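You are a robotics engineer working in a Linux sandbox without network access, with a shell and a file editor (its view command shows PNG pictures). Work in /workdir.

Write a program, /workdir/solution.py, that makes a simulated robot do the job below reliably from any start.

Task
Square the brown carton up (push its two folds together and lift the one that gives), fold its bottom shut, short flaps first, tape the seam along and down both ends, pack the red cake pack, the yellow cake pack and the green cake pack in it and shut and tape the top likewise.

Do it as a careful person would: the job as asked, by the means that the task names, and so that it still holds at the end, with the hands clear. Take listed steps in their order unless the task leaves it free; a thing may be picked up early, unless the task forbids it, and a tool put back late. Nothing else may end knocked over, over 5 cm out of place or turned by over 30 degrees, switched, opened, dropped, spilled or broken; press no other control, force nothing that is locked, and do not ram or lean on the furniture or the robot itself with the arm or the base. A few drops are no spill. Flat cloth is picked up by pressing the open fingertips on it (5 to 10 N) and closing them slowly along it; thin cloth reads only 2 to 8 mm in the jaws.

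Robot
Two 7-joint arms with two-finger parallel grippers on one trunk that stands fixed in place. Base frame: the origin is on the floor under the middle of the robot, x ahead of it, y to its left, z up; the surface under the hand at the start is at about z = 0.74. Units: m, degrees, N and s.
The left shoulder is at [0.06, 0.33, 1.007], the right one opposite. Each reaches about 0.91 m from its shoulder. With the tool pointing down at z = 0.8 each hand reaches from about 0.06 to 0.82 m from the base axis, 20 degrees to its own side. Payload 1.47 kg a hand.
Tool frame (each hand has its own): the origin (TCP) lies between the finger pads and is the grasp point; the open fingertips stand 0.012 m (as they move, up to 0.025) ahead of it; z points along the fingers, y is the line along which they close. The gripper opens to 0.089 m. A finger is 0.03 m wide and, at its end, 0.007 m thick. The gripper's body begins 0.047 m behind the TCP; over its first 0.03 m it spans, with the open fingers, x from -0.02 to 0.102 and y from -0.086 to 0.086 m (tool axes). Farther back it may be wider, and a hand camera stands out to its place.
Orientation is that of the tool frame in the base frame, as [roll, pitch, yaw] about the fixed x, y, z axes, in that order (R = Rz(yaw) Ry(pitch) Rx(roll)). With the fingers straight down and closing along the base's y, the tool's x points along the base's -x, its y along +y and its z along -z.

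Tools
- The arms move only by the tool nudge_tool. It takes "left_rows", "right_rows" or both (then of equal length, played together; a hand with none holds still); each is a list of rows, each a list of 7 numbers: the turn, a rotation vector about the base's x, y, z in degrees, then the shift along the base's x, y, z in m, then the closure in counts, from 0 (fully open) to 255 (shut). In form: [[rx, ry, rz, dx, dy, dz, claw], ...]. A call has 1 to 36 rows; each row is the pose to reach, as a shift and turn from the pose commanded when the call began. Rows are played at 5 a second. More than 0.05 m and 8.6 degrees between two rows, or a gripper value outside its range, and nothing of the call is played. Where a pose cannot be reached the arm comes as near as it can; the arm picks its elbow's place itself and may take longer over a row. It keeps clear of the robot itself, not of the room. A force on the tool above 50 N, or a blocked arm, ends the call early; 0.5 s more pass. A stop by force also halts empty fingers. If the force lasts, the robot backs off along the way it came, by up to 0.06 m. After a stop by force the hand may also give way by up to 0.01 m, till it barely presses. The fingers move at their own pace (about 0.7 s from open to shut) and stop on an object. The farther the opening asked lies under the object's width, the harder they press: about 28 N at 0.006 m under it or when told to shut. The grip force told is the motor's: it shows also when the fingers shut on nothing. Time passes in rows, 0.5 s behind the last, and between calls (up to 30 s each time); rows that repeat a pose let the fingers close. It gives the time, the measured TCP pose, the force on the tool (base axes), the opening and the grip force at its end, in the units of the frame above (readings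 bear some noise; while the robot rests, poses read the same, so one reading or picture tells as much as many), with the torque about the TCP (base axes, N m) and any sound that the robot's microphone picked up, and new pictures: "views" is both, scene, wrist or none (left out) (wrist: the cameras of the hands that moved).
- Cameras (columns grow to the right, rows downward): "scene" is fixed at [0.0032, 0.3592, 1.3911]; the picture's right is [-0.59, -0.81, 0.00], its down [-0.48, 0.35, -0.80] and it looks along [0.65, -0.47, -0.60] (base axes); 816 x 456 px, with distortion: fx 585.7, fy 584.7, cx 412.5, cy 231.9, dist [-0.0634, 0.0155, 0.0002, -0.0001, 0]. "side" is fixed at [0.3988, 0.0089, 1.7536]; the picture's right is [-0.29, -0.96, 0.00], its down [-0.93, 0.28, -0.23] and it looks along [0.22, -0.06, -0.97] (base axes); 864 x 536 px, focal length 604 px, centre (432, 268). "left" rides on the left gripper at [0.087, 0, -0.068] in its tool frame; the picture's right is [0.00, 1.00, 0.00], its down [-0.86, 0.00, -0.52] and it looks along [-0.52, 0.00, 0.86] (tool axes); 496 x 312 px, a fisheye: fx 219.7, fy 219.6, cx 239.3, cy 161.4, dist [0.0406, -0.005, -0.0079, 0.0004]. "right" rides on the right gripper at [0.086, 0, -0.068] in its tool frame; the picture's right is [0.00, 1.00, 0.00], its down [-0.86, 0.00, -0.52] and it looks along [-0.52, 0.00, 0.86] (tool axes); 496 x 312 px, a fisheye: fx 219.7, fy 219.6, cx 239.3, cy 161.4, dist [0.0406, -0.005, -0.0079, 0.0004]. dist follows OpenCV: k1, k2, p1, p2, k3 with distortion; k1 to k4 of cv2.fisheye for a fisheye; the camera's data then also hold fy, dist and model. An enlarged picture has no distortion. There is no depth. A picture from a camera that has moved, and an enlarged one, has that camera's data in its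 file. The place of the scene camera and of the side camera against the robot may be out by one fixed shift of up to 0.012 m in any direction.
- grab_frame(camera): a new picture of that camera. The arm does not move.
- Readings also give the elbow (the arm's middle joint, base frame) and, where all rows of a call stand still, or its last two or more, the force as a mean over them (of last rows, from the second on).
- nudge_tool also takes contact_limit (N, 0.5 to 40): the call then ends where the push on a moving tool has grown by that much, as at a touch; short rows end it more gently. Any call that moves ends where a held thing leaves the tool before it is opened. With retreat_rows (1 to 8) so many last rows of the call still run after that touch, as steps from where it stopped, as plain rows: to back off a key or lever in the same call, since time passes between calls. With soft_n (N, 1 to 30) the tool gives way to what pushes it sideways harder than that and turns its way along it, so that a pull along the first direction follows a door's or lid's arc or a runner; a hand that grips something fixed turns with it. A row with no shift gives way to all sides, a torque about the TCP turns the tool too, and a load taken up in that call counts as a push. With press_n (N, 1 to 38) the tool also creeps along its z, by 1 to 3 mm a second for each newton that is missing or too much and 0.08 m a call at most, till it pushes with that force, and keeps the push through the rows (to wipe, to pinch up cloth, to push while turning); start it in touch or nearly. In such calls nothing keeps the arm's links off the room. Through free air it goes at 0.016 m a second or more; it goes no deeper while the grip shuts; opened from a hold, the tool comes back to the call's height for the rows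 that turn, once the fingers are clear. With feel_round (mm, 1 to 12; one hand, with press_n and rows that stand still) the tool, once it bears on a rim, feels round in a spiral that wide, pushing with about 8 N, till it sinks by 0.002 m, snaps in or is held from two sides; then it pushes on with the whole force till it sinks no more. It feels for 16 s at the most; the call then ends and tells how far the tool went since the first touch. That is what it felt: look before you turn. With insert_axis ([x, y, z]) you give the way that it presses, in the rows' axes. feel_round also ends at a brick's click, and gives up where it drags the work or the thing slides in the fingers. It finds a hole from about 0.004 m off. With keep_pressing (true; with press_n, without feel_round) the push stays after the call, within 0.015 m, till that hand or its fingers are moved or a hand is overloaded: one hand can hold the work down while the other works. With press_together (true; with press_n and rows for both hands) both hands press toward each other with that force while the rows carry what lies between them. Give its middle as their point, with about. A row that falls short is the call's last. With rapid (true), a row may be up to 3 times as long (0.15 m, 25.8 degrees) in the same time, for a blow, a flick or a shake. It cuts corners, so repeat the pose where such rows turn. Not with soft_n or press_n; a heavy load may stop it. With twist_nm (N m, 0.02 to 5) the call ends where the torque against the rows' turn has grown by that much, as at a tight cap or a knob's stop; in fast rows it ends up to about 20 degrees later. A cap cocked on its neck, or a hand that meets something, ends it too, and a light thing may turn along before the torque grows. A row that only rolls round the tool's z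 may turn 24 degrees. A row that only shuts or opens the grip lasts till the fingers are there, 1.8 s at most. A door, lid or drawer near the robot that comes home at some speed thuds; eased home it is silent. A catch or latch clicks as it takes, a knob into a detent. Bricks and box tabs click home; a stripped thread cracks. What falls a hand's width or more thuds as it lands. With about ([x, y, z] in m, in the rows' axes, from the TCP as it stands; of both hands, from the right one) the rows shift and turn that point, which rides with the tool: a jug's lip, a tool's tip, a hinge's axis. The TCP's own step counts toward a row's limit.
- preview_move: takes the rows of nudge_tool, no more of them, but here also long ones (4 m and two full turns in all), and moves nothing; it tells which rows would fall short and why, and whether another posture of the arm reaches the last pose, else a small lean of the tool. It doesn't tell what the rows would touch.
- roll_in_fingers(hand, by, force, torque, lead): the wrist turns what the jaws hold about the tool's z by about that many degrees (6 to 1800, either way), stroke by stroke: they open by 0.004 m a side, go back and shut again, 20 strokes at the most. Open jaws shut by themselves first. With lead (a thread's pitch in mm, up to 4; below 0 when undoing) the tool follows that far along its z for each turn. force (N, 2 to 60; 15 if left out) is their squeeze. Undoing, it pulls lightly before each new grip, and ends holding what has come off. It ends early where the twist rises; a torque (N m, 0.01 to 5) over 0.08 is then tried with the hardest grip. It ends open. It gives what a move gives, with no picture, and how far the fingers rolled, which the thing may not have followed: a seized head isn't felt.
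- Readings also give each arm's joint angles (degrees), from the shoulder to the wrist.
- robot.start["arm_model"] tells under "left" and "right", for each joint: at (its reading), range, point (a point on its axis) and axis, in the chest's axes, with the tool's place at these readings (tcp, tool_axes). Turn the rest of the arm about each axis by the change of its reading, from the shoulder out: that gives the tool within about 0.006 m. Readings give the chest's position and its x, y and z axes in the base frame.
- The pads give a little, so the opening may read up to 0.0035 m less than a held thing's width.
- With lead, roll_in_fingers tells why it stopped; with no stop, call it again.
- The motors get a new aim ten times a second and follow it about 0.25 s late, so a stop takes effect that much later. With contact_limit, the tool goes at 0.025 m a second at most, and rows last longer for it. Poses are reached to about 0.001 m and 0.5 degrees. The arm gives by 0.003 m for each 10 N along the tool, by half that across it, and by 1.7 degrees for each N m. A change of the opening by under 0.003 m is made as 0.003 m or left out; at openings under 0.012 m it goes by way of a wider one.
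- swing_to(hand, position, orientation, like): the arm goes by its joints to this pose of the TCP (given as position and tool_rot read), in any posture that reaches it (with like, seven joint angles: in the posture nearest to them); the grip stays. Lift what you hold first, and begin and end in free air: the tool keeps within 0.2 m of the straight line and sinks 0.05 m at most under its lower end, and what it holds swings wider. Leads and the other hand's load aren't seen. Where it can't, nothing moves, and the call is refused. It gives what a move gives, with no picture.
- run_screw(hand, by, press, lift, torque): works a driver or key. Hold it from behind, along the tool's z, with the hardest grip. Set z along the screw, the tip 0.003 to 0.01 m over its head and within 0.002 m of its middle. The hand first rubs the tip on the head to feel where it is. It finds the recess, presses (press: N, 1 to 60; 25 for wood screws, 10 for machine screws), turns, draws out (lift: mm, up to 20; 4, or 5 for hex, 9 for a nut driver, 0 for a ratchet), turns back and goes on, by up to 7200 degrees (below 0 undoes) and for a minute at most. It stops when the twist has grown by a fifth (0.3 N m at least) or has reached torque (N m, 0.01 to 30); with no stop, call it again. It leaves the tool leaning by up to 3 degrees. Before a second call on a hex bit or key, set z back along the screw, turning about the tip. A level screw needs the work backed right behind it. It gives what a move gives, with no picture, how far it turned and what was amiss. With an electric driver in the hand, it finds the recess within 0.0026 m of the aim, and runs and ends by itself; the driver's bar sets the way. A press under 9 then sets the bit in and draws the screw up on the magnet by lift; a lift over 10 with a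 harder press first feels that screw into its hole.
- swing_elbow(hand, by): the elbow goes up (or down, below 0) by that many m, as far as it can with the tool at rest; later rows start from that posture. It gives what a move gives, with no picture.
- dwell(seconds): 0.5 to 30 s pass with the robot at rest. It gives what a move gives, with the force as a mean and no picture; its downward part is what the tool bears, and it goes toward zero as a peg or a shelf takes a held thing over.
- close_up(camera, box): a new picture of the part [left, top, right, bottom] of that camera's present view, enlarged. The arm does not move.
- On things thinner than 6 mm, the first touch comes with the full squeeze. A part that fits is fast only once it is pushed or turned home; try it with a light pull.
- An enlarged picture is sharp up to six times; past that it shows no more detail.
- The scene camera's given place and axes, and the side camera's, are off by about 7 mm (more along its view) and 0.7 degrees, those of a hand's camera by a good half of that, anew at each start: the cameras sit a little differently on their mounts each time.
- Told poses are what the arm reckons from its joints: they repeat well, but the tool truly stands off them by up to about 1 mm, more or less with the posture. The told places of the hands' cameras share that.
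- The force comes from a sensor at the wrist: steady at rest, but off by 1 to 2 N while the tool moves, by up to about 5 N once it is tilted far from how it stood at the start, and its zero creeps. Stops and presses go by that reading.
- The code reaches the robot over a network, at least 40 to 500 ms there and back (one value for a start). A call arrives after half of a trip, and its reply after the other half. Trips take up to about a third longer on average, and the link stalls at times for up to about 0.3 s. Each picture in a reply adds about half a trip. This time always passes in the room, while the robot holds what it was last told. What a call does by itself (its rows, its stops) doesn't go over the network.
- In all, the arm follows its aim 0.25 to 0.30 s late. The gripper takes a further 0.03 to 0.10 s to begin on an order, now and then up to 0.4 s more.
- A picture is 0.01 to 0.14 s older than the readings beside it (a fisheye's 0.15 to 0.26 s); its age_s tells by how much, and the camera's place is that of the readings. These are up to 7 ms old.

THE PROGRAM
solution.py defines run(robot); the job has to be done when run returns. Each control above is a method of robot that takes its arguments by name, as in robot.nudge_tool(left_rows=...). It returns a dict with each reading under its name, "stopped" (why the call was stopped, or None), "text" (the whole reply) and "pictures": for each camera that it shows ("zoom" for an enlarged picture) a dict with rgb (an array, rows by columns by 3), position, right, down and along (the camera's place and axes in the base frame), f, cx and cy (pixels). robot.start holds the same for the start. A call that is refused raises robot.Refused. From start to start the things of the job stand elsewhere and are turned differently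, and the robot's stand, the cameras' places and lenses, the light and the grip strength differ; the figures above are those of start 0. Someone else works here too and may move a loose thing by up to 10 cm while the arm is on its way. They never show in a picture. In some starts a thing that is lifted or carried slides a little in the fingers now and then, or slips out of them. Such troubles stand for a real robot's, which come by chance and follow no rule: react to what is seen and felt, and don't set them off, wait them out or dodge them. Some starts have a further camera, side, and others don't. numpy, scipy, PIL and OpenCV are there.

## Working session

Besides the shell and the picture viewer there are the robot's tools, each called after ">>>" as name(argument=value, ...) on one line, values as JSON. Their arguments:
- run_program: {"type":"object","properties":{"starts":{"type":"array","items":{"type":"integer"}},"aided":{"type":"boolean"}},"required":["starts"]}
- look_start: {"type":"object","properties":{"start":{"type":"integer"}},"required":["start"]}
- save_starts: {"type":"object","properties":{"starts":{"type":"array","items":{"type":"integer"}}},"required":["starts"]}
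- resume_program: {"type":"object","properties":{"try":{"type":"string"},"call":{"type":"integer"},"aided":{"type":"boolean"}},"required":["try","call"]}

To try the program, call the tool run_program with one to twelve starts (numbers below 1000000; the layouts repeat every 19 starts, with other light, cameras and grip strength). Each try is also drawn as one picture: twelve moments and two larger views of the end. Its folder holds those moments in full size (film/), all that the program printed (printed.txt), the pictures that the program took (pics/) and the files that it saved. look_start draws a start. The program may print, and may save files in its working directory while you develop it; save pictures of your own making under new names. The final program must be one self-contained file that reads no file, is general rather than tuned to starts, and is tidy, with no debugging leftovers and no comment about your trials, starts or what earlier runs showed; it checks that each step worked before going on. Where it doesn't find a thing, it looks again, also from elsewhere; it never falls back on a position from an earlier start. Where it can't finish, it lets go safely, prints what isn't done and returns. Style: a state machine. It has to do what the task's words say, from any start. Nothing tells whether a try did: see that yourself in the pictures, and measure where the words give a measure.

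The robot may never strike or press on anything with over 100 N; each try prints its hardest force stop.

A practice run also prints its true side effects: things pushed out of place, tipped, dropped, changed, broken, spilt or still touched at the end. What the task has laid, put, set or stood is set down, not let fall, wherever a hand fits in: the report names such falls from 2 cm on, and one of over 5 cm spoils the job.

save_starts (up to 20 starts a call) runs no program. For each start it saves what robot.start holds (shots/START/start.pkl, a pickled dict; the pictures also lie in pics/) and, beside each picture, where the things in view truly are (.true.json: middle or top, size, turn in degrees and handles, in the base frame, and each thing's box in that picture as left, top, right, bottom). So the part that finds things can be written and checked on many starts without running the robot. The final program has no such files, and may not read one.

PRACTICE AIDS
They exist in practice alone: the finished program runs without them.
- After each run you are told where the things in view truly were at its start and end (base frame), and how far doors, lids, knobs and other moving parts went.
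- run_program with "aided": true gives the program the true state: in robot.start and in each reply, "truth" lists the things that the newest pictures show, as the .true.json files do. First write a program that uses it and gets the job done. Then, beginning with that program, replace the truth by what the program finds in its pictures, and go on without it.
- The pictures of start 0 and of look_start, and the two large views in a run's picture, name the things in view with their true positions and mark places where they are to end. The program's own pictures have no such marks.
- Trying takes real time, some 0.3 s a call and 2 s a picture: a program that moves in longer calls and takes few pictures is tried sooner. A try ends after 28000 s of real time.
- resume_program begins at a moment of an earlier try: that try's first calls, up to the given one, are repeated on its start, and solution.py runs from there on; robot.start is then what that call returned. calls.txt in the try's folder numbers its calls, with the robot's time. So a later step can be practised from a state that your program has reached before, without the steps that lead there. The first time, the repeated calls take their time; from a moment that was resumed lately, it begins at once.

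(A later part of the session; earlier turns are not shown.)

```bash
cd /workdir && sed -n 420,830p dev/f_job.py
```

```text
        self.held, hands.load[hand] = held, held.balls()
        if thing is not self.slipped:
            self.home = thing.pose()
        hands.move(0.06, **{hand: [pose._replace(claw=claw) for pose in way.poses[3:]]})
        require(self.gripping(), f'the {thing.name} has left the jaws')

    def feel(self):
        """See how the held thing sits in the jaws."""
        hands, held = self.hands, self.held
        require(self.gripping(), f'the {held.thing.name} has left the jaws')
        with hands.laden(held.hand, ()):
            views = self.views(held.hand)
        held.tool, held.squeezed = hands.pose(held.hand), hands.width(held.hand)
        held.become(held.as_shown(*views))
        hands.load[held.hand] = held.balls()

    def way_down(self, held, dip):
        """For the hanging gun: onto its nose, and drawn out till it lies in its place."""
        arc = held.arc(*self.home, np.linspace(dip, 1, 7), 255)
        return [shifted(arc[0], 0.07 * Z), *arc]

    def put_back(self):
        """Set the held thing down where it was taken from."""
        hands, held, (axes, origin) = self.hands, self.held, self.home
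        hand, claw = held.hand, hands.aim[held.hand].claw

        def level():
            return [held.hand_for(axes, origin, claw, z) for z in (0.045, 0.015, 0)]

        def plans(more):
            make = (lambda: self.way_down(held, self.DIP + more)) if held.hangs else level
            with hands.laden(hand, ()):
                return hands.plans(hand, [()], make, self.room(), seeds=80)

        for _ in range(3):
            ways = plans(0) or plans(-12) or plans(12)
            self.approach(**{hand: hands.handiest(hand, ways, hands.joints(hand), self.room())})
            pivot = held.numbers[2]
            self.feel()
            if abs(held.numbers[2] - pivot) < 12:
                break
        if held.hangs:
            nose = held.pose()[0][:, 0] @ (axes @ [[1, 0], [0, 0], [0, -1]])
            down = [pose._replace(R=hands.aim[hand].R) for pose in self.way_down(held, bearing(nose))]
            hands.move(0.05, touch=15, **{hand: down})
            require(hands.aim[hand].p[2] < TABLE + 0.09, 'the tape gun does not lie down')
        else:
            hands.move(0.06, **{hand: level()[1:2]})
            require(hands.shift(hand, -0.027 * Z, 0.02, touch=3), f'the table is not felt under the {held.thing.name}')
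        self.unload(axes, origin)
        hands.grip(hand, claw_for(held.width + (0.05 if held.hangs else 0.025)))
        hands.shift(hand, 0.1 * Z)

    def set_down(self):
        """Lower the held thing onto whatever is under it, and let go."""
        hands, hand = self.hands, self.held.hand
        hands.shift(hand, (TABLE + 0.03 - hands.aim[hand].p[2]) * Z, 0.03, touch=4)
        self.held.tool = hands.pose(hand)
        self.unload(*self.held.pose())
        hands.grip(hand, 0)

    # ------------------------------------------------------------------------------------------ making room

    def reach(self, hand, points):
        return np.linalg.norm((points - self.hands.arms[hand].shoulder)[..., :2], axis=-1)

    def hand_at(self, thing):
        return 'left' if self.reach('left', thing.middle()) < self.reach('right', thing.middle()) + 0.07 else 'right'

    def work_spot(self, pack_weight=10):
        """Where the carton is to stand: near to both shoulders, turned so that the gun can run along its seam."""
        places = np.array(list(itertools.product(np.arange(0.4, 0.72, 0.01), np.arange(-0.32, 0, 0.01), (-65, -72))))
        base = footprints(places, (-0.11, 0.11), (-0.085, 0.085))
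        around = footprints(places, (-0.15, 0.15), (-0.13, 0.13))
        packs = [pack.bulk()[0] for pack in self.packs if pack.colour not in self.packed]
        cost = (np.hypot(places[:, 0] - 0.5, 0.8 * (places[:, 1] + 0.13)) + 0.001 * np.abs(places[:, 2] + 72)
                + 20 * shortfall(inside(base, self.table).min(1), -0.005)
                + 3 * shortfall(0.675, self.reach('left', base.mean(1)))
                + 5 * shortfall(distance(around, self.others(self.carton, *self.packs)).min(1), 0.05)
                + pack_weight * shortfall(distance(around, packs).min(1), 0.015))
        return places[cost.argmin()]

    def astray(self):
        """Whether the standing carton is off its spot. The more trouble there has been, the less is allowed."""
        x, y, yaw = (self.carton.numbers[:3] - self.work_spot()) * min(self.hands.effort, 2)
        return np.hypot(x, y) > 0.036 or abs(yaw) > 10

    def drag(self, hand, thing, point, goal, force, claw):
        """Set the fingertips on a point of a thing and slide it to a new x, y and yaw."""
        hands, origin = self.hands, thing.pose()[1] * [1, 1, 0]

        def make(facing, tilt):
            R, poses = frame(lean(heading(facing), tilt), heading(facing)), []
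            for f, z in ((0, 0.07), (0, 0.006), (0.33, 0), (0.67, 0), (1, 0), (1, 0.07)):
                spin = turn(Z, f * (goal[2] - thing.numbers[2]))
                at = origin + f * ([*goal[:2], 0] - origin) + spin @ (point - origin)
                poses.append(tips_on(at + z * Z, Z, spin @ R, claw))
            return poses

        options = itertools.product(range(0, 360, 30), (0, -15, 15, -30, 30, -45, 45))
        way = hands.plan(hand, options, make, self.room(thing))
        self.approach(**{hand: way})
        self.confirm(thing, hand)
        zero = hands.force(hand)
        hands.move(0.03, touch=5, **{hand: way.poses[1:2]})
        hands.press(hand, -Z, force, zero)
        down = hands.aim[hand].p - way.poses[1].p + 0.006 * Z
        require(down[2] < 0.012, f'the {thing.name} stands higher than it seemed')
        stuck = hands.move(0.03, touch=15, **{hand: [shifted(pose, down) for pose in way.poses[2:5]]})
        require(not stuck, f'the {thing.name} does not slide')
        hands.move(0.1, **{hand: way.poses[5:]})
        thing.numbers = np.array([*goal, *thing.numbers[3:]])

    def slide(self, thing, amiss, point, turns=(0,), force=3.5, claw=200):
        """Slide a thing to the nearest free place at which nothing is amiss with its footprint. Tell if there was one.

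        On its way it had better not brush a pack, and may not touch anything else."""
        shifts = np.array(list(itertools.product(np.arange(-20, 16) * 0.013, np.arange(-20, 24) * 0.013, turns)))
        bodies = np.array([footprints(thing.numbers[:3] + f * shifts, *thing.outline) for f in np.linspace(0, 1, 8)])
        cost = (np.hypot(*shifts.T[:2]) + 6 * amiss(bodies[-1])
                + 20 * shortfall(inside(bodies[-1], self.table).min(1), 0.02))
        for weight, others in ((8, self.others(thing)), (100, self.others(thing, *self.packs))):
            gaps = distance(bodies, others)
            cost += weight * shortfall(gaps.min(0), np.minimum(gaps[0], 0.008)).max(1)
            cost += 2 * shortfall(gaps[-1].min(1), 0.03)
        best = sorted(cost.reshape(-1, len(turns)).argmin(0) * len(turns) + np.arange(len(turns)), key=cost.__getitem__)
        for shift, hand in itertools.product(shifts[best], (self.hand_at(thing), OTHER[self.hand_at(thing)])):
            with contextlib.suppress(NoWay):
                if shift.any():
                    self.drag(hand, thing, point, thing.numbers[:3] + shift, force, claw)
                return shift.any()
        return False

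    def slide_pack(self, pack, amiss):
        if slid := self.slide(pack, amiss, pack.middle() + Z * pack.size[2] / 2):
            self.count['slides'] += 1
            self.look(pack, [self.hand_at(pack)])
        return slid

    def make_room(self):
        """Clear the packs off the spot where the carton is to stand, the leftmost first and far enough for the rest."""
        x, y, yaw = self.work_spot(pack_weight=1)
        zone = [box([x, y, TABLE], turn(Z, yaw), [0.30, 0.26, 0.1])]
        in_way = [pack for pack in self.packs
                  if distance(corners(pack.bulk()), zone).min() < 0.005 and self.count['slides'] < 4]
        for behind, pack in reversed([*enumerate(sorted(in_way, key=lambda pack: pack.numbers[1]))]):
            if self.slide_pack(pack, lambda body: shortfall(distance(body, zone).min(1), 0.03 + 0.08 * behind)
                               + 0.4 * shortfall(0.62, self.reach('left', body.mean(1)))):
                return 'make_room'
        return 'bring_carton'

    def bring_carton(self):
        """Slide the flat carton to where both hands can get at its folds."""
        carton, spot = self.carton, self.work_spot()
        now = carton.numbers[:3]
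        grid = itertools.product(np.arange(0.38, 0.68, 0.015), np.arange(-0.26, 0.05, 0.015), range(-110, -64, 5))
        places = np.array([now, *grid])
        sheet, halfway = (footprints(at, (-0.105, 0.265), (-0.127, 0.127), (13, 11))
                          for at in (places, (places + now) / 2))
        left, right = (footprints(places, beside, (-0.04, 0.04)) for beside in ((-0.15, -0.105), (0.265, 0.31)))
        fingers, others = np.hstack([left, right]), self.others(carton)
        cost = (0.3 * np.linalg.norm(places[:, :2] - spot[:2], axis=1) + 0.001 * np.abs(places[:, 2] + 85)
                + 5 * shortfall(inside(fingers, self.table).min(1), 0.01)
                + 3 * shortfall(inside(sheet, self.table).min(1), -0.03)
                + 3 * shortfall(0.6, self.reach('left', left.mean(1)))
                + 3 * shortfall(0.58, self.reach('right', right.mean(1)))
                + 3 * shortfall(distance(sheet, others).min(1), 0.015)
                + 5 * shortfall(distance(fingers + 0.015 * Z, others).min(1), 0.015)
                + 2 * shortfall(distance(halfway, others).min(1), 0.004))
        if cost[0] < cost.min() + 0.04 or self.count['drags'] >= 2 + self.hands.effort:
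            return 'square'
        self.count['drags'] += 1
        self.drag('right', carton, carton.middle() * [1, 1, 0] + (TABLE + 0.012) * Z, places[cost.argmin()], 6, 0)
        self.look(carton)
        return 'bring_carton'

    # ------------------------------------------------------------------------------------------ squaring up

    def lying_point(self, x, z):
        """A point over the middle line of the lying carton's lower wall."""
        return np.array([*self.carton.numbers[:2], TABLE + z]) + x * self.carton.level_axes()[0]

    def sheared(self, angle):
        return Carton(False, False, *self.carton.numbers[:3], angle).boxes()

    def top_wall_pose(self, R, angle, height, x=-0.03):
        """The pose with the fingertips this high over the upper wall, when the side walls stand at that angle."""
        return tips_on(self.lying_point(x + WIDTH * cos(angle), 2 * BOARD + WIDTH * sin(angle) + height), Z, R, 140)

    def shear(self, R, begin, end, seconds, x=-0.03):
        """With the left fingertips on the upper wall, draw it over till the side walls stand at an angle, and back."""
        hands = self.hands
        along = self.carton.level_axes()[0]
        height = hands.aim['left'].p[2] - self.top_wall_pose(R, begin, 0).p[2]

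        def arc(first, last):
            return [shifted(self.top_wall_pose(R, a, 0, x), height * (along * cos(a) + Z * sin(a)))
                    for a in np.linspace(first, last, 10)]

        hands.move(0.08, left=arc(begin, end))
        hands.wait(seconds)
        hands.move(0.08, left=arc(end, 95 if end > 90 else 85))
        hands.shift('left', 0.05 * Z, 0.05)

    def square(self):
        """Push the two folds together and lift the one that gives, then draw the walls over so that they stay up."""
        hands, (along, _) = self.hands, self.carton.level_axes()
        flat = self.carton.numbers[3] < 10
        begin = 0 if flat else self.carton.numbers[3]
        angles = np.linspace(max(begin, 15), 90, 16)

        def at_fold(hand, angle, inward=None, height=0.0):
            inward = np.interp(angle, [10, 20, 30, 45, 60], [1, 0.8, 0.55, 0.25, 0.15]) if inward is None else inward
            if hand == 'left':
                R = frame(lean(-along, np.interp(angle, [55, 90], [7, 22])), -along)
                x, z = -LENGTH / 2 + 0.013 * inward, np.interp(angle, [55, 90], [0.002, 0.024])
                return edge_at(self.lying_point(x, z + height), R, -1, 140)
            R = frame(lean(along, np.interp(angle, [10, 45, 90], [12, 20, 25])), -along)
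            x, z = LENGTH / 2 + WIDTH * cos(angle) - 0.01 * inward, 0.002 + WIDTH * sin(angle)
            return edge_at(self.lying_point(x, z + height), R, 1, 140)

        on_top = frame(lean(-along, 33), -along)
        over = [shifted(at_fold('left', 90), -0.03 * along + 0.02 * Z),
                shifted(self.top_wall_pose(on_top, 93, 0.03), -0.13 * along),
                self.top_wall_pose(on_top, 93, 0.03), self.top_wall_pose(on_top, 93, 0.005)]
        ways = {}
        for hand, then in (('left', over + [self.top_wall_pose(on_top, 135, 0)]), ('right', [])):
            poses = [at_fold(hand, begin, -0.7, 0.09), at_fold(hand, begin, -0.7, 0.01),
                     *(at_fold(hand, a) for a in angles[::5]), *then]
            ways[hand] = hands.plan(hand, [()], lambda: poses, self.room(self.carton), seeds=80)
        self.approach(**ways)
        self.confirm(self.carton, *HANDS)
        hands.move(0.1, **{h: ways[h].poses[1:2] for h in HANDS})
        zero = hands.force('right')
        if flat:
            for hand in HANDS:
                require(hands.shift(hand, -0.02 * Z, 0.01, touch=3), 'the table is not felt beside the fold')
            left, right = (shifted(hands.aim[h], z * Z) for h, z in zip(HANDS, (0.0003, 0.003)))
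            hands.move(0.02, left=[shifted(left, s * along) for s in (0, 0.009, 0.015, 0.024)],
                       right=[shifted(right, z * Z - s * along)
                              for s, z in ((0, 0), (0.007, 0), (0.011, 0), (0.018, 0.02))])
            require(hands.push('right', -along, zero) > 2, 'the folds are not felt between the hands')
        else:
            hands.move(0.03, left=[at_fold('left', begin, -0.7)], right=[at_fold('right', begin, -0.7, -0.004)])
        hands.move(0.08, **{h: [at_fold(h, a) for a in angles[:5]] for h in HANDS})
        require(1 < hands.push('right', -along, zero) < 18, 'the fold does not give')
        hands.move(0.08, **{h: [at_fold(h, a) for a in angles[5:]] for h in HANDS})
        hands.move(0.12, left=over)
        hands.press('left', -Z, 4, hands.force('left'))
        hands.move(0.1, right=[shifted(hands.aim['right'], s * along + z * Z)
                               for s, z in ((0.005, 0.005), (0.01, 0.01), (0.11, 0.09))])
        self.shear(on_top, 93, 133, 4)
        self.carton = Carton(False, False, *self.carton.numbers[:3], 82, give=(20, 2))
        return 'true_up'

    def true_up(self):
        """Draw the walls over, one way or the other, till they rest at right angles."""
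        hands, carton = self.hands, self.carton
        self.look(carton)
        angle, (along, _) = carton.numbers[3], carton.level_axes()
        if abs(angle - 90) < 2.5 + 0.7 * self.count['shears']:
            return 'turn_over'
        self.count['shears'] += 1
        carton.spread[3] = 1
        end, x = (135, -0.03) if angle < 90 else (62, 0.03)

        def make(facing, tilt):
            out = turn(Z, facing) @ -along
            R = frame(lean(out, tilt), out)
            return [self.top_wall_pose(R, a, z, x) for a, z in ((angle, 0.05), (angle, 0.005), (90, 0), (end, 0))]

        way = hands.plan('left', itertools.product((0, -25, 25, 50), (20, 33, 45)), make, self.room(carton),
                         [self.sheared(a) for a in (angle, angle, 90, end)])
        self.approach(left=way)
        self.confirm(carton, 'left')
        hands.move(0.08, left=way.poses[1:2])
        hands.press('left', -Z, 4, hands.force('left'))
        self.shear(way.poses[0].R, angle, end, min(3 * self.count['shears'] ** 2, 30) if end > 90 else 1, x)
        carton.numbers[3], carton.spread[3] = 90, 20
        return 'true_up'

    # ------------------------------------------------------------------------------------------ turning over

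    def carry(self, after, tip):
        """Take the carton between both hands by its end walls, tip its top away by that angle, and set it down."""
        hands, carton = self.hands, self.carton
        along, boxes, begin, end = carton.level_axes()[0], carton.boxes(), carton.middle(), after.middle()
        high, lift = (TABLE + 0.175, 0.02) if tip else (begin[2] + 0.006, 0.004)

        def stage(f, z):
            spin = turn(Z, f * (after.numbers[2] - carton.numbers[2])) @ turn(along, -tip * f)
            return np.array([*(begin + f * (end - begin))[:2], z]), spin

        stages = [(stage(0, begin[2]), gap) for gap in (0.045, 0.012, -0.005)]
        heights = [0, 0.3, 0.7, 1], [begin[2] + lift, high, high, end[2] + lift + 0.005]
        stages += [(stage(f, np.interp(f, *heights)), -0.005) for f in (0, 0.1, 0.2, 0.3, 0.5, 0.7, 0.8, 0.9, 1)]
        stages += [(stage(1, end[2] + z), gap)
                   for z, gap in ((0.008, -0.005), (-0.001, -0.005), (-0.001, 0.012), (0.01, 0.045))]
        near = [placed(boxes, spin, at - spin @ begin) for (at, spin), _ in stages]
        ways = {}
        for hand, out in zip(HANDS, (-along, along)):
            def make(raised, begun, side):
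                up = turn(along, begun) @ Z
                R = frame(-out * cos(raised) - up * sin(raised), side * up)
                grip = edge_at(out * (LENGTH / 2 + BOARD) + 0.008 * up, R, side, 85)
                return [Pose(at + spin @ (grip.p + gap * out), spin @ R, 85) for (at, spin), gap in stages]

            beginnings = (15, 30, 45, 60, 70, 80) if tip else (-20, 0, 20)
            options = itertools.product((25, 35, 45, 55, 63), beginnings, (-1, 1))
            ways[hand] = hands.plan(hand, options, make, self.room(carton), near)
        self.approach(**ways)
        self.confirm(carton, *HANDS)

        def both(speed, part):
            hands.move(speed, **{h: ways[h].poses[part] for h in HANDS})

        def squeeze(along):
            return hands.push('left', along, zeros['left']) + hands.push('right', -along, zeros['right'])

        both(0.1, slice(1, 2))
        zeros = {h: hands.force(h) for h in HANDS}
        both(0.03, slice(2, 3))
        require(squeeze(along) > 5, 'the carton is not felt between the hands')
        self.carton, self.former = after, [carton]
        both(0.09, slice(3, -3))
        require(squeeze(after.level_axes()[0]) > 5, 'the carton has left the hands')
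        self.former = []
        both(0.02, slice(-3, -2))
        both(0.03, slice(-2, -1))
        both(0.1, slice(-1, None))

    def turn_over(self):
        """A quarter turn: first to stand bottom up, then to lie on its side again, and at last to stand upright."""
        carton, (x, y, yaw) = self.carton, self.work_spot()
        if carton.standing:
            self.carry(Carton(False, False, x, y, yaw - 15, carton.numbers[3], (90,) * 4, give=(2, 2)), 90)
            self.look(self.carton)
            return 'turn_over'
        self.carry(Carton(True, carton.is_shut(), x, y, yaw, 180 - carton.numbers[3]), 90)
        return 'spread_flaps' if carton.is_shut() else 'fold_short'

    # ------------------------------------------------------------------------------------------ flaps

    def expect(self, flaps, give):
        """Note the angles at which the flaps should be now, and by how much they may be off."""
        self.carton = self.carton.with_flaps(flaps, give)

    def fold_short(self):
        """Push both short flaps in at once, well past level, so that they stay low."""
        hands, carton = self.hands, self.carton
        self.look(carton)
        along, across = carton.level_axes()
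        headroom = carton.hinge(LEFT)[0][2] - max([TABLE, *(corners(p.boxes())[:, 2].max() for p in self.contents())])
        first = min(carton.numbers[4:6].min(), 0) - 18
        deepest = 90 + np.degrees(np.arcsin(min((headroom - 0.008) / FLAP, sin(34))))
        angles = (first, 0, 30, 60, 90, deepest)

        def path(hand, angles, early, late, nearer, facing):
            flap, out = (LEFT, -along) if hand == 'left' else (RIGHT, along)
            return [flap_pose(carton, flap, a, frame(lean(out, np.interp(a, [60, 130], [early, late]), -across, nearer),
                                                     turn(Z, facing) @ out), 225) for a in angles]

        options = list(itertools.product((20, 35), (10, 20, 30), (0, 15, 30), (0, -40, 40, -80, 80)))
        ways = hands.pair(*(hands.plans(hand, options, functools.partial(path, hand, angles), self.room(carton),
                                        [carton.folded(a + 8) for a in angles]) for hand in HANDS))
        paths = {h: path(h, np.linspace(first, deepest, 15), *ways[h].option) for h in HANDS}
        self.approach(**ways)
        self.confirm(carton, *HANDS)
        zeros = {h: hands.force(h) for h in HANDS}
        hands.move(0.08, **paths)
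        hands.wait(6)
        felt = [np.linalg.norm(hands.force(h) - zeros[h]) for h in HANDS]
        hands.move(0.1, **{h: [*paths[h][-2:5:-1], shifted(paths[h][6], 0.07 * Z)] for h in HANDS})
        self.expect((65, 65, *carton.numbers[6:]), (8, 8, 4, 4))
        require(min(felt) > 1.2, 'a short flap was not felt')
        return 'fold_long'

    def fold_long(self):
        """The right hand holds the short flaps down while the left folds the near flap; then it folds the far one."""
        hands, carton = self.hands, self.carton
        self.look(carton)
        (along, across), room = carton.level_axes(), self.room(carton)
        hinges = (carton.hinge(LEFT)[0] + carton.hinge(RIGHT)[0]) / 2

        def crosswise(z, toward):
            return frame(z, np.cross(along, z) * np.sign(np.cross(along, z) @ toward))

        def hold(right, far, side, offset):
            R = crosswise(lean(along, right, across, far), side * across)
            p = hinges + offset * across + Z * (0.004 - 0.05 * sin(right)) - R[:, 2] * fingertip(0)
            return [Pose(p - back * R[:, 2], R, 0) for back in (0.11, 0.05, -0.008)]

        swung = [carton.folded(115, a)[8 + NEAR] for a in (30, 60, 90)]
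        holders = hands.plans('right', itertools.product((0, 8), (-8, 0, 8, 16), (-1, 1), (0.025, 0.035, 0.045)),
                              hold, room, [carton.folded(115)] * 2 + [[*carton.folded(115), *swung]])
        begin = carton.numbers[4 + NEAR]
        by_edge = not carton.other_end_shut
        angles = np.linspace(begin if by_edge else begin - 15, 90, 11)

        def fold_near(nearer, left, aside):
            R, (hinge, inward) = crosswise(lean(-across, nearer, -along, left), -across), carton.hinge(NEAR)
            poses = [flap_pose(carton, NEAR, a, R, 255, aside=aside) for a in angles]
            if by_edge:
                for k, a in enumerate(angles):
                    radius = FLAP - np.interp(a, [25, 45], [0.004, 0.002])
                    on_edge = hinge + aside * along + (Z * cos(a) + inward * sin(a)) * radius - R[:, 2] * fingertip(255)
                    poses[k] = shifted(poses[k], np.interp(a, [40, 65], [1, 0]) * (on_edge - poses[k].p))
            return [shifted(poses[0], 0.03 * Z if by_edge else -0.03 * across), *poses]

        folders = hands.plans('left', itertools.product((20, 30, 40), (0, 10, 20, 30, 40), (0, -0.02)), fold_near, room,
                              [carton.folded(100, max(a, begin) + 3) for a in (begin, *angles)])
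```

```bash
cd /workdir && sed -n 830,1173p dev/f_job.py
```

```text
                              [carton.folded(100, max(a, begin) + 3) for a in (begin, *angles)])
        folder, holder = hands.pair(folders, holders).values()
        far_angles = np.linspace(carton.numbers[4 + FAR] - 15, 90, 9)

        def fold_far(farther, right, facing):
            R = frame(lean(across, farther, along, right), turn(Z, facing) @ across)
            poses = [flap_pose(carton, FAR, a, R, 225, aside=folder.option[2]) for a in far_angles]
            return [shifted(poses[0], np.interp(far_angles[0], [-45, -15], [0.027, 0.008]) * across), *poses]

        options = itertools.product((-10, 0, 10, 20), (0, 15, 30, 45), (0, -45, -90, -135, 45))
        closer = hands.plan('right', options, fold_far, room,
                            [carton.folded(90, 90, max(a, far_angles[0] + 15) + 5) for a in (-90, *far_angles)],
                            [folder.balls[-1]] * 10)
        self.approach(left=folder, right=holder)
        self.confirm(carton, *HANDS)
        zeros = {h: hands.force(h) for h in HANDS}
        hands.move(0.08, right=holder.poses[1:])
        require(hands.push('right', -Z, zeros['right']) > 1.2, 'the short flaps are not felt under the right hand')
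        hands.move(0.05, left=folder.poses[1:])
        hands.move(0.1, right=holder.poses[1::-1])
        hands.press('left', -Z, 9, zeros['left'])
        hands.travel('right', closer, [*room, *carton.folded(90, 90)])
        zeros['right'] = hands.force('right')
        hands.move(0.06, right=closer.poses[1:])
        hands.press('right', -Z, 7, zeros['right'])
        hands.wait(10)
        off = (0.04, 0.015), (0.08, 0.05), (0.12, 0.06)
        hands.move(0.1, **{h: [shifted(hands.aim[h], z * Z + c * s * across) for z, c in off]
                           for h, s in zip(HANDS, (-1, 1))})
        self.expect((87, 87, 50, 50), (2, 2, 15, 15))
        return 'take_gun'

    # ------------------------------------------------------------------------------------------ taping

    def firm_grip(self):
        """The grip that has the gun's handle in the jaws and the palm behind it."""
        return Held(self.gun, 'right', [-0.075, -0.0175, 0.03], 48)

    def gun_grasps(self):
        poses = [self.firm_grip().hand_for(*self.gun.pose(), 60, z) for z in (0.1, 0.055, 0, 0.02, 0.045)]
        return self.hands.plans('right', [()], lambda: poses, self.room(self.gun), seeds=80)

    def taping_ways(self, held):
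        """The seam, the gun's way along it, and the left hand's ways to hold the flaps: first astride, then beside it.

        The more the gun is raked at the first wall, the better it presses."""
        hands, carton = self.hands, self.carton
        across, room, shut = carton.level_axes()[1], self.room(carton, self.gun), carton.folded(90, 90, 90)

        def pin(s, toward, tilt, facing):
            out = turn(Z, toward) @ seam.ahead
            R = frame(lean(out, tilt), turn(Z, facing) @ out)
            return [tips_on(seam.point(s, z) + (0.05 + z / 3) * across, Z, R, 225) for z in (0.04, 0.004, 0)]

        def straddle(s, tilt, side):
            R = frame(lean(seam.ahead, tilt), side * seam.ahead)
            return [tips_on(seam.point(s, z), Z, R, claw) for z, claw in ((0.1, 0), (0.05, 20), (0.02, 95), (0, 95))]

        rakes = (112,), (100,), (88,)
        ways = hands.plans('right', rakes, lambda rake: Seam(carton, held, rake).route(), room, seeds=80)
        for way in sorted(ways, key=lambda way: -way.score - 0.03 * way.option[0])[:4]:
            seam = Seam(carton, held, *way.option)
            with contextlib.suppress(NoWay):
                second = hands.plan('left', itertools.product((-0.03, 0, 0.03, 0.06, 0.08), (-25, -40, -55, -70, -90),
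                                                              (25, 38, 50, 60), (0, 180)),
                                    pin, room, [shut] * 3, [np.vstack(way.balls[6:])] * 3)
                first = hands.plan('left', itertools.product((0.06, 0.075), (25, 35, 45), (-1, 1)), straddle, room,
                                   [carton.folded(90, a, a) for a in (50, 50, 75, 90)], [np.vstack(way.balls[:7])] * 4,
                                   second.postures[0])
                return seam, way, first, second
        raise NoWay('the arms have no clear way along the seam')

    def take_gun(self):
        """Take the gun in a posture from which it can be carried low to the carton."""
        hands, held = self.hands, self.firm_grip()
        self.look(self.carton)
        require(self.carton.numbers[6:].min() > 25, 'a long flap stands up again')
        self.look(self.gun, ['right'], (60, 90, 120, 150))
        ways = self.gun_grasps()
        with hands.laden('right', held.balls()):
            way = hands.handiest('right', ways, self.taping_ways(held)[1].postures[0], self.room(self.gun), -1)
        self.pick_up(held, way, 255)
        return 'tape'

    def lay(self, seam, stations, inward, zero):
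        """Roll the tape on from the first of these stations to the last, and once more if it is not heard to unroll."""
        hands, widest = self.hands, seam.gun.squeezed + 0.0006
        for again in (True, False):
            hands.heard = ''
            hands.press('right', inward, seam.FORCE, zero, seam.give(stations[0], inward), widest)
            for last, station in zip(stations, stations[1:]):
                give = seam.give(station, inward)
                depth = (hands.aim['right'].p - seam.pose(last).p) @ inward
                depth += seam.FORCE * (give - seam.give(last, inward))
                hands.move(0.035, right=[shifted(seam.pose(station), depth * inward)])
                hands.press('right', inward, seam.FORCE, zero, give, widest)
            if 'rip' in hands.heard or not again:
                return
            hands.move(0.05, right=[shifted(seam.pose(station), -0.004 * inward) for station in stations[::-1]])
            self.feel()

    def tape(self):
        """One strip: up the right wall, along the seam and down the left wall, while the left hand holds the flaps."""
        hands, carton = self.hands, self.carton
        self.feel()
        seam, way, first, second = self.taping_ways(self.held)
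        ahead = seam.ahead
        self.approach(left=first, right=way)
        self.confirm(carton, 'left')
        self.feel()
        zero = hands.force('left')
        hands.move(0.06, left=first.poses[1:])
        hands.press('left', -Z, 20, zero)

        hands.move(0.08, right=[*seam.route()[:2], seam.pose(seam.up[0], -0.004)])
        self.lay(seam, seam.up, ahead, hands.force('right'))
        hands.move(0.04, right=[seam.pose(seam.up[1], -0.002), seam.pose(seam.up[1], 0, 0.017),
                                seam.pose(seam.over[0], -0.007, 0.004), seam.pose(seam.over[0], 0, 0.004)])
        zero = hands.force('right')
        self.lay(seam, seam.over[:3], -Z, zero)
        hands.shift('left', 0.05 * Z + 0.02 * ahead, 0.06)
        hands.travel('left', second, [*self.room(carton), *carton.folded(90, 90, 90)])
        hands.move(0.06, left=second.poses[1:2])
        hands.press('left', -Z, 20, hands.force('left'))
        self.lay(seam, seam.over[2:], -Z, zero)
        hands.move(0.04, right=[seam.pose(seam.over[-1], 0.012, 0.002), seam.pose(seam.down[0], 0.003, 0.016),
                                seam.pose(seam.down[0], 0.004)])
        self.count['strips', carton.other_end_shut] += 1
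        self.lay(seam, seam.down, -ahead, hands.force('right'))
        hands.heard = ''
        hands.move(0.05, right=[seam.pose(seam.down[1], 0.005), *seam.route()[-2:]])
        for extra in (0.13, 0.16):
            if 'snap' not in hands.heard:
                hands.move(0.05, right=[seam.pose(seam.down[1], 0.025, extra)])
        hands.move(0.08, left=second.poses[:1])
        self.expect((90,) * 4, 2)
        return 'return_gun'

    def return_gun(self):
        self.park('left')
        self.put_back()
        return 'check_tape'

    def tape_shown(self, views):
        """Whether tape shows at points along the seam and down the end walls, in views from the left and the right."""
        carton = self.carton
        shut = self.sight(views, carton.with_flaps((90,) * 4, 2))
        ajar = self.sight(views, carton.with_flaps((87, 87, 52, 52), (2, 2, 5, 5)))
        require(shut.found() and shut.is_shut() and shut.quality > ajar.quality, 'the carton is not seen shut')
        carton.become(shut)
        (along, across), top = carton.level_axes(), carton.middle() + (LONG_HINGE + BOARD / 2) * Z
        seam, wall = top + np.outer(np.linspace(-0.096, 0.096, 12), along), top - np.outer((0.016, 0.028, 0.04), Z)
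        return np.concatenate([np.any([view.shows_tape(seam, across) for view in views], axis=0),
                               *(view.shows_tape(wall + (LENGTH / 2 + BOARD) * out, across)
                                 for view, out in zip(views, (-along, along)))])

    def check_tape(self):
        """The flaps must lie flat, with tape all along the seam and down both end walls; else another strip follows."""
        carton, along, taped = self.carton, self.carton.level_axes()[0], np.zeros(18, bool)
        for aside, tilts in (((-10, 0, 15), (25, 35)), ((-25, 25), (30, 40)), ((-15, 0, 20, 40), (20, 30))):
            with contextlib.suppress(NoWay):
                self.watch(tilts=tilts, left=(carton.middle() - 0.03 * along, bearing(-along) + np.array(aside)),
                           right=(carton.middle() + 0.03 * along, -bearing(along) + np.array(aside)))
                taped |= self.tape_shown(self.views(*HANDS))
            if taped.all():
                break
        if not taped.all() and self.count['strips', carton.other_end_shut] < 3:
            return 'straighten' if self.astray() else 'take_gun'
        if not taped.all():
            self.flawed.append('top' if carton.other_end_shut else 'bottom')
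        self.ends_taped = 1 + carton.other_end_shut
        return 'done' if carton.other_end_shut else 'turn_over'

    # ------------------------------------------------------------------------------------------ packing

    def spread_flaps(self):
        """Bend both long flaps outward, so that the hand and its camera fit in between them."""
        hands, carton = self.hands, self.carton
        self.look(carton)
        if self.astray():
            return 'straighten'
        if carton.numbers[6:].max() < -15 or self.count['spreads'] >= 3:
            return 'check_packs'
        self.count['spreads'] += 1
        along, across = carton.level_axes()

        def plans(hand, flap, out, side):
            begin, aside = carton.numbers[4 + flap], 0.012 * side @ along
            angles = np.linspace(begin + 12, -45 - 8 * self.count['spreads'], 7)

            def make(early, late, sideways, facing):
                leans = [lean(out, np.interp(a, [-55, 10], [late, early]), side, sideways) for a in angles]
                poses = [flap_pose(carton, flap, a, frame(z, turn(Z, facing) @ out), 255, -1, aside, 0.05)
                         for a, z in zip(angles, leans)]
                return [shifted(poses[0], 0.07 * Z), *poses]

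            options = itertools.product((-8, 0), (0, 15), (15, 25, 35), (0, -45, 45, -90, 90))
            return hands.plans(hand, options, make, self.room(carton),
                               [carton.folded(0, min(a, begin), min(a, begin)) for a in (begin, *angles)])

        ways = hands.pair(plans('left', NEAR, -across, -along), plans('right', FAR, across, along))
        self.approach(**ways)
        self.confirm(carton, *HANDS)
        hands.move(0.06, **{h: ways[h].poses[1:] for h in HANDS})
        hands.wait(2)
        hands.move(0.06, **{h: [shifted(hands.aim[h], 0.08 * Z)] for h in HANDS})
        self.expect((*carton.numbers[4:6], -24, -24), (4, 4, 12, 12))
        return 'spread_flaps'

    def contents(self):
        return [pack for pack in self.packs if pack.colour in self.packed]

    def note_pack(self, pack):
        """Note whether a pack lies in the carton, and where."""
        along, across = (axis @ (pack.middle() - self.carton.middle()) for axis in self.carton.level_axes())
        self.packed.pop(pack.colour, None)
        if abs(along) < LENGTH / 2 and abs(across) < WIDTH / 2:
            self.packed[pack.colour] = along
        pack.floor = 2 * BOARD * (pack.colour in self.packed)

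    def in_the_way(self):
        """The packs in the carton that leave too little room in its middle, each with the end (-1, 1) it belongs at."""
        packs = sorted(self.contents(), key=lambda pack: self.packed[pack.colour])
        ends = (-1, 1) if len(packs) == 2 else [np.sign(s) for s in self.packed.values()]
        return [(pack, end) for pack, end in zip(packs, ends)
                if end * self.packed[pack.colour] - pack.size[1] / 2 < 0.0435]

    def check_packs(self):
        """See how the packs lie in the carton."""
        carton = self.carton
        views = self.look(carton, tilts=(0, 8))
        for pack in self.contents():
            place = carton.middle() + self.packed[pack.colour] * carton.level_axes()[0]
            pack.numbers = np.array([*place[:2], carton.numbers[2] + 90])
        for pack in self.contents():
            sighting = self.sight(views, pack)
            if sighting.found():
                pack.become(sighting)
            elif not pack.looks_right(views):
                self.look(pack, any_shape=True)
            self.note_pack(pack)
        if len(self.packed) == len(self.packs):
            return 'fold_short'
        return 'push_pack' if self.in_the_way() and self.count['pushes', len(self.packed)] < 3 else 'pack'

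    def push_pack(self):
        """One hand pushes a pack to its end of the carton with shut fingers, while the other backs that wall."""
        hands, carton, (pack, end) = self.hands, self.carton, self.in_the_way()[0]
        self.count['pushes', len(self.packed)] += 1
        (along, across), here, room = carton.level_axes(), self.packed[pack.colour], self.room(carton)
        out, (pusher, backer) = end * along, HANDS[::int(end)]
        askew = abs(wrap(pack.numbers[2] - carton.numbers[2] + 90, 180))
        behind = min([pack.size[1] / 2 + 0.021 + 0.0003 * askew,
                      *(abs(s - here) / 2 for s in self.packed.values() if s != here)])
        stroke = LENGTH / 2 - pack.size[1] - 0.002 + behind - end * here

        def push(side, pitch):
            R = frame(lean(-side * across, pitch), side * across)
            tips = pack.middle() + 0.004 * Z - behind * out - R[:, 2] * fingertip(255)
            return [Pose(tips + s * out + z * Z, R, 255) for s, z in ((0, 0.19), (0, 0.035), (0, 0), (stroke, 0))]

        def back(raised, side, aside):
            R = frame(-out * cos(raised) - Z * sin(raised), side * Z)
            wall = carton.middle() + (LENGTH / 2 + BOARD) * out + aside * across
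            return [edge_at(wall + gap * out + z * Z, R, side, 85) for gap, z in ((0.045, 0.03), (0.002, 0))]

        ways = {pusher: hands.plans(pusher, itertools.product((-1, 1), (5, 11, 17, 24)), push, room,
                                    [carton.boxes()] * 4),
                backer: hands.plans(backer, itertools.product((25, 35, 45, 55), (-1, 1), (0, -0.02, 0.02)), back, room,
                                    [carton.boxes()] * 2)}
        ways = hands.pair(ways['left'], ways['right'])
        self.approach(**ways)
        self.confirm(carton, *HANDS)
        hands.move(0.08, **{h: ways[h].poses[1:2] for h in HANDS})
        above, _, beside, pushed = ways[pusher].poses
        require(not hands.move(0.03, touch=5, **{pusher: [beside]}),
                f'the fingers do not go down beside the {pack.name}')
        hands.move(0.03, touch=5, **{pusher: [pushed]})
        hands.move(0.08, **{pusher: [shifted(hands.aim[pusher], z * Z - 0.025 * out) for z in (0, 0.19)],
                            backer: ways[backer].poses[:1]})
        self.packed[pack.colour] = end * (LENGTH - pack.size[1]) / 2
        return 'check_packs'

    def pack(self):
        """Put the next pack into the carton, crosswise and near its middle. If no hand can take it, slide it first."""
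        hands, carton = self.hands, self.carton
        pack = next(pack for pack in self.packs if pack.colour not in self.packed)
        self.look(pack, [self.hand_at(pack)], (60, 90, 120, 150))
        places = list(self.packed.values())
        s = np.mean(places) if len(places) == 2 else -0.018 if sum(places) > 0 else 0.018
        floor = carton.middle() + s * carton.level_axes()[0] - (SHORT_HINGE - BOARD / 2) * Z
        wide, opened, closed = (claw_for(pack.size[1] + gap) for gap in (0.024, 0.01, -0.004))

        def grasp(hand, pitch, offset):
            return Held(pack, hand, [offset, 0, pack.size[2] - 0.003], pitch)

        def way_in(held, side, claw):
            return [held.hand_for(turn(Z, carton.numbers[2] + side * 90), floor, claw, z)
                    for z in (0.2, 0.13, 0.07, 0.012, 0)]

        def way_to(held, spin):
            return [held.hand_for(turn(Z, pack.numbers[2] + spin), pack.pose()[1], wide, z)
                    for z in (0.09, 0.04, 0, 0.02, 0.05)]

        able, choices = [], []
        for hand in HANDS:
            for place in hands.plans(hand, itertools.product((-1, 1), (12, 18, 24), (0, -0.012, 0.012)),
                                     lambda side, *how: way_in(grasp(hand, *how), side, opened),
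                                     self.room(carton, pack), [carton.boxes()] * 5)[:1]:
                able.append(hand)
                held = grasp(hand, *place.option[1:])
                picks = hands.plans(hand, [(held, 0), (held, 180)], way_to, self.room(pack), seeds=60)
                choices += [(pick, place) for pick in picks[:1]]
        require(able, 'no hand has a clear way into the carton', NoWay)
        span, room = pack.size[1] / 2 + 0.026, 0.004 * (1 + self.count['grasps', pack.colour])
        cramped = distance(footprints([pack.numbers], (-0.035, 0.035), (-span, span)), self.others(pack)).min() < room
        strained = all(pick.margins.min() < 0.1 for pick, _ in choices)
        if (cramped or strained) and self.slide_pack(pack, lambda body: (
                shortfall(0.6, np.min([self.reach(hand, body.mean(1)) for hand in able], 0))
                + shortfall(distance(body, self.others(pack)).min(1), 0.06))):
            return 'pack'
        require(choices, f'no hand has a clear way to the {pack.name}', NoWay)
        pick, place = max(choices, key=lambda ways: ways[0].score + ways[1].score)
        (held, spin), side = pick.option, place.option[0]
        self.count['grasps', pack.colour] += 1
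        pack.numbers[2] += spin
        self.pick_up(held, pick, closed)
        self.approach(**{held.hand: place._replace(poses=way_in(held, side, closed))})
        self.confirm(carton, *HANDS)
        self.feel()
        above, *_, down = way_in(held, side, closed)
        hands.move(0.06, **{held.hand: [above]})
        touched = hands.move(0.03, touch=3.5, **{held.hand: [shifted(down, -0.02 * Z)]})
        require(touched and hands.aim[held.hand].p[2] < floor[2] + pack.size[2] + 0.019,
                f'the {pack.name} does not come to rest on the floor')
        self.unload(turn(Z, carton.numbers[2] + 90), floor)
        self.packed[pack.colour], pack.floor = s, 2 * BOARD
        hands.grip(held.hand, opened)
        hands.move(0.08, **{held.hand: [above._replace(claw=opened)]})
        return 'check_packs'


def run(robot):
    Job(robot).run()
```

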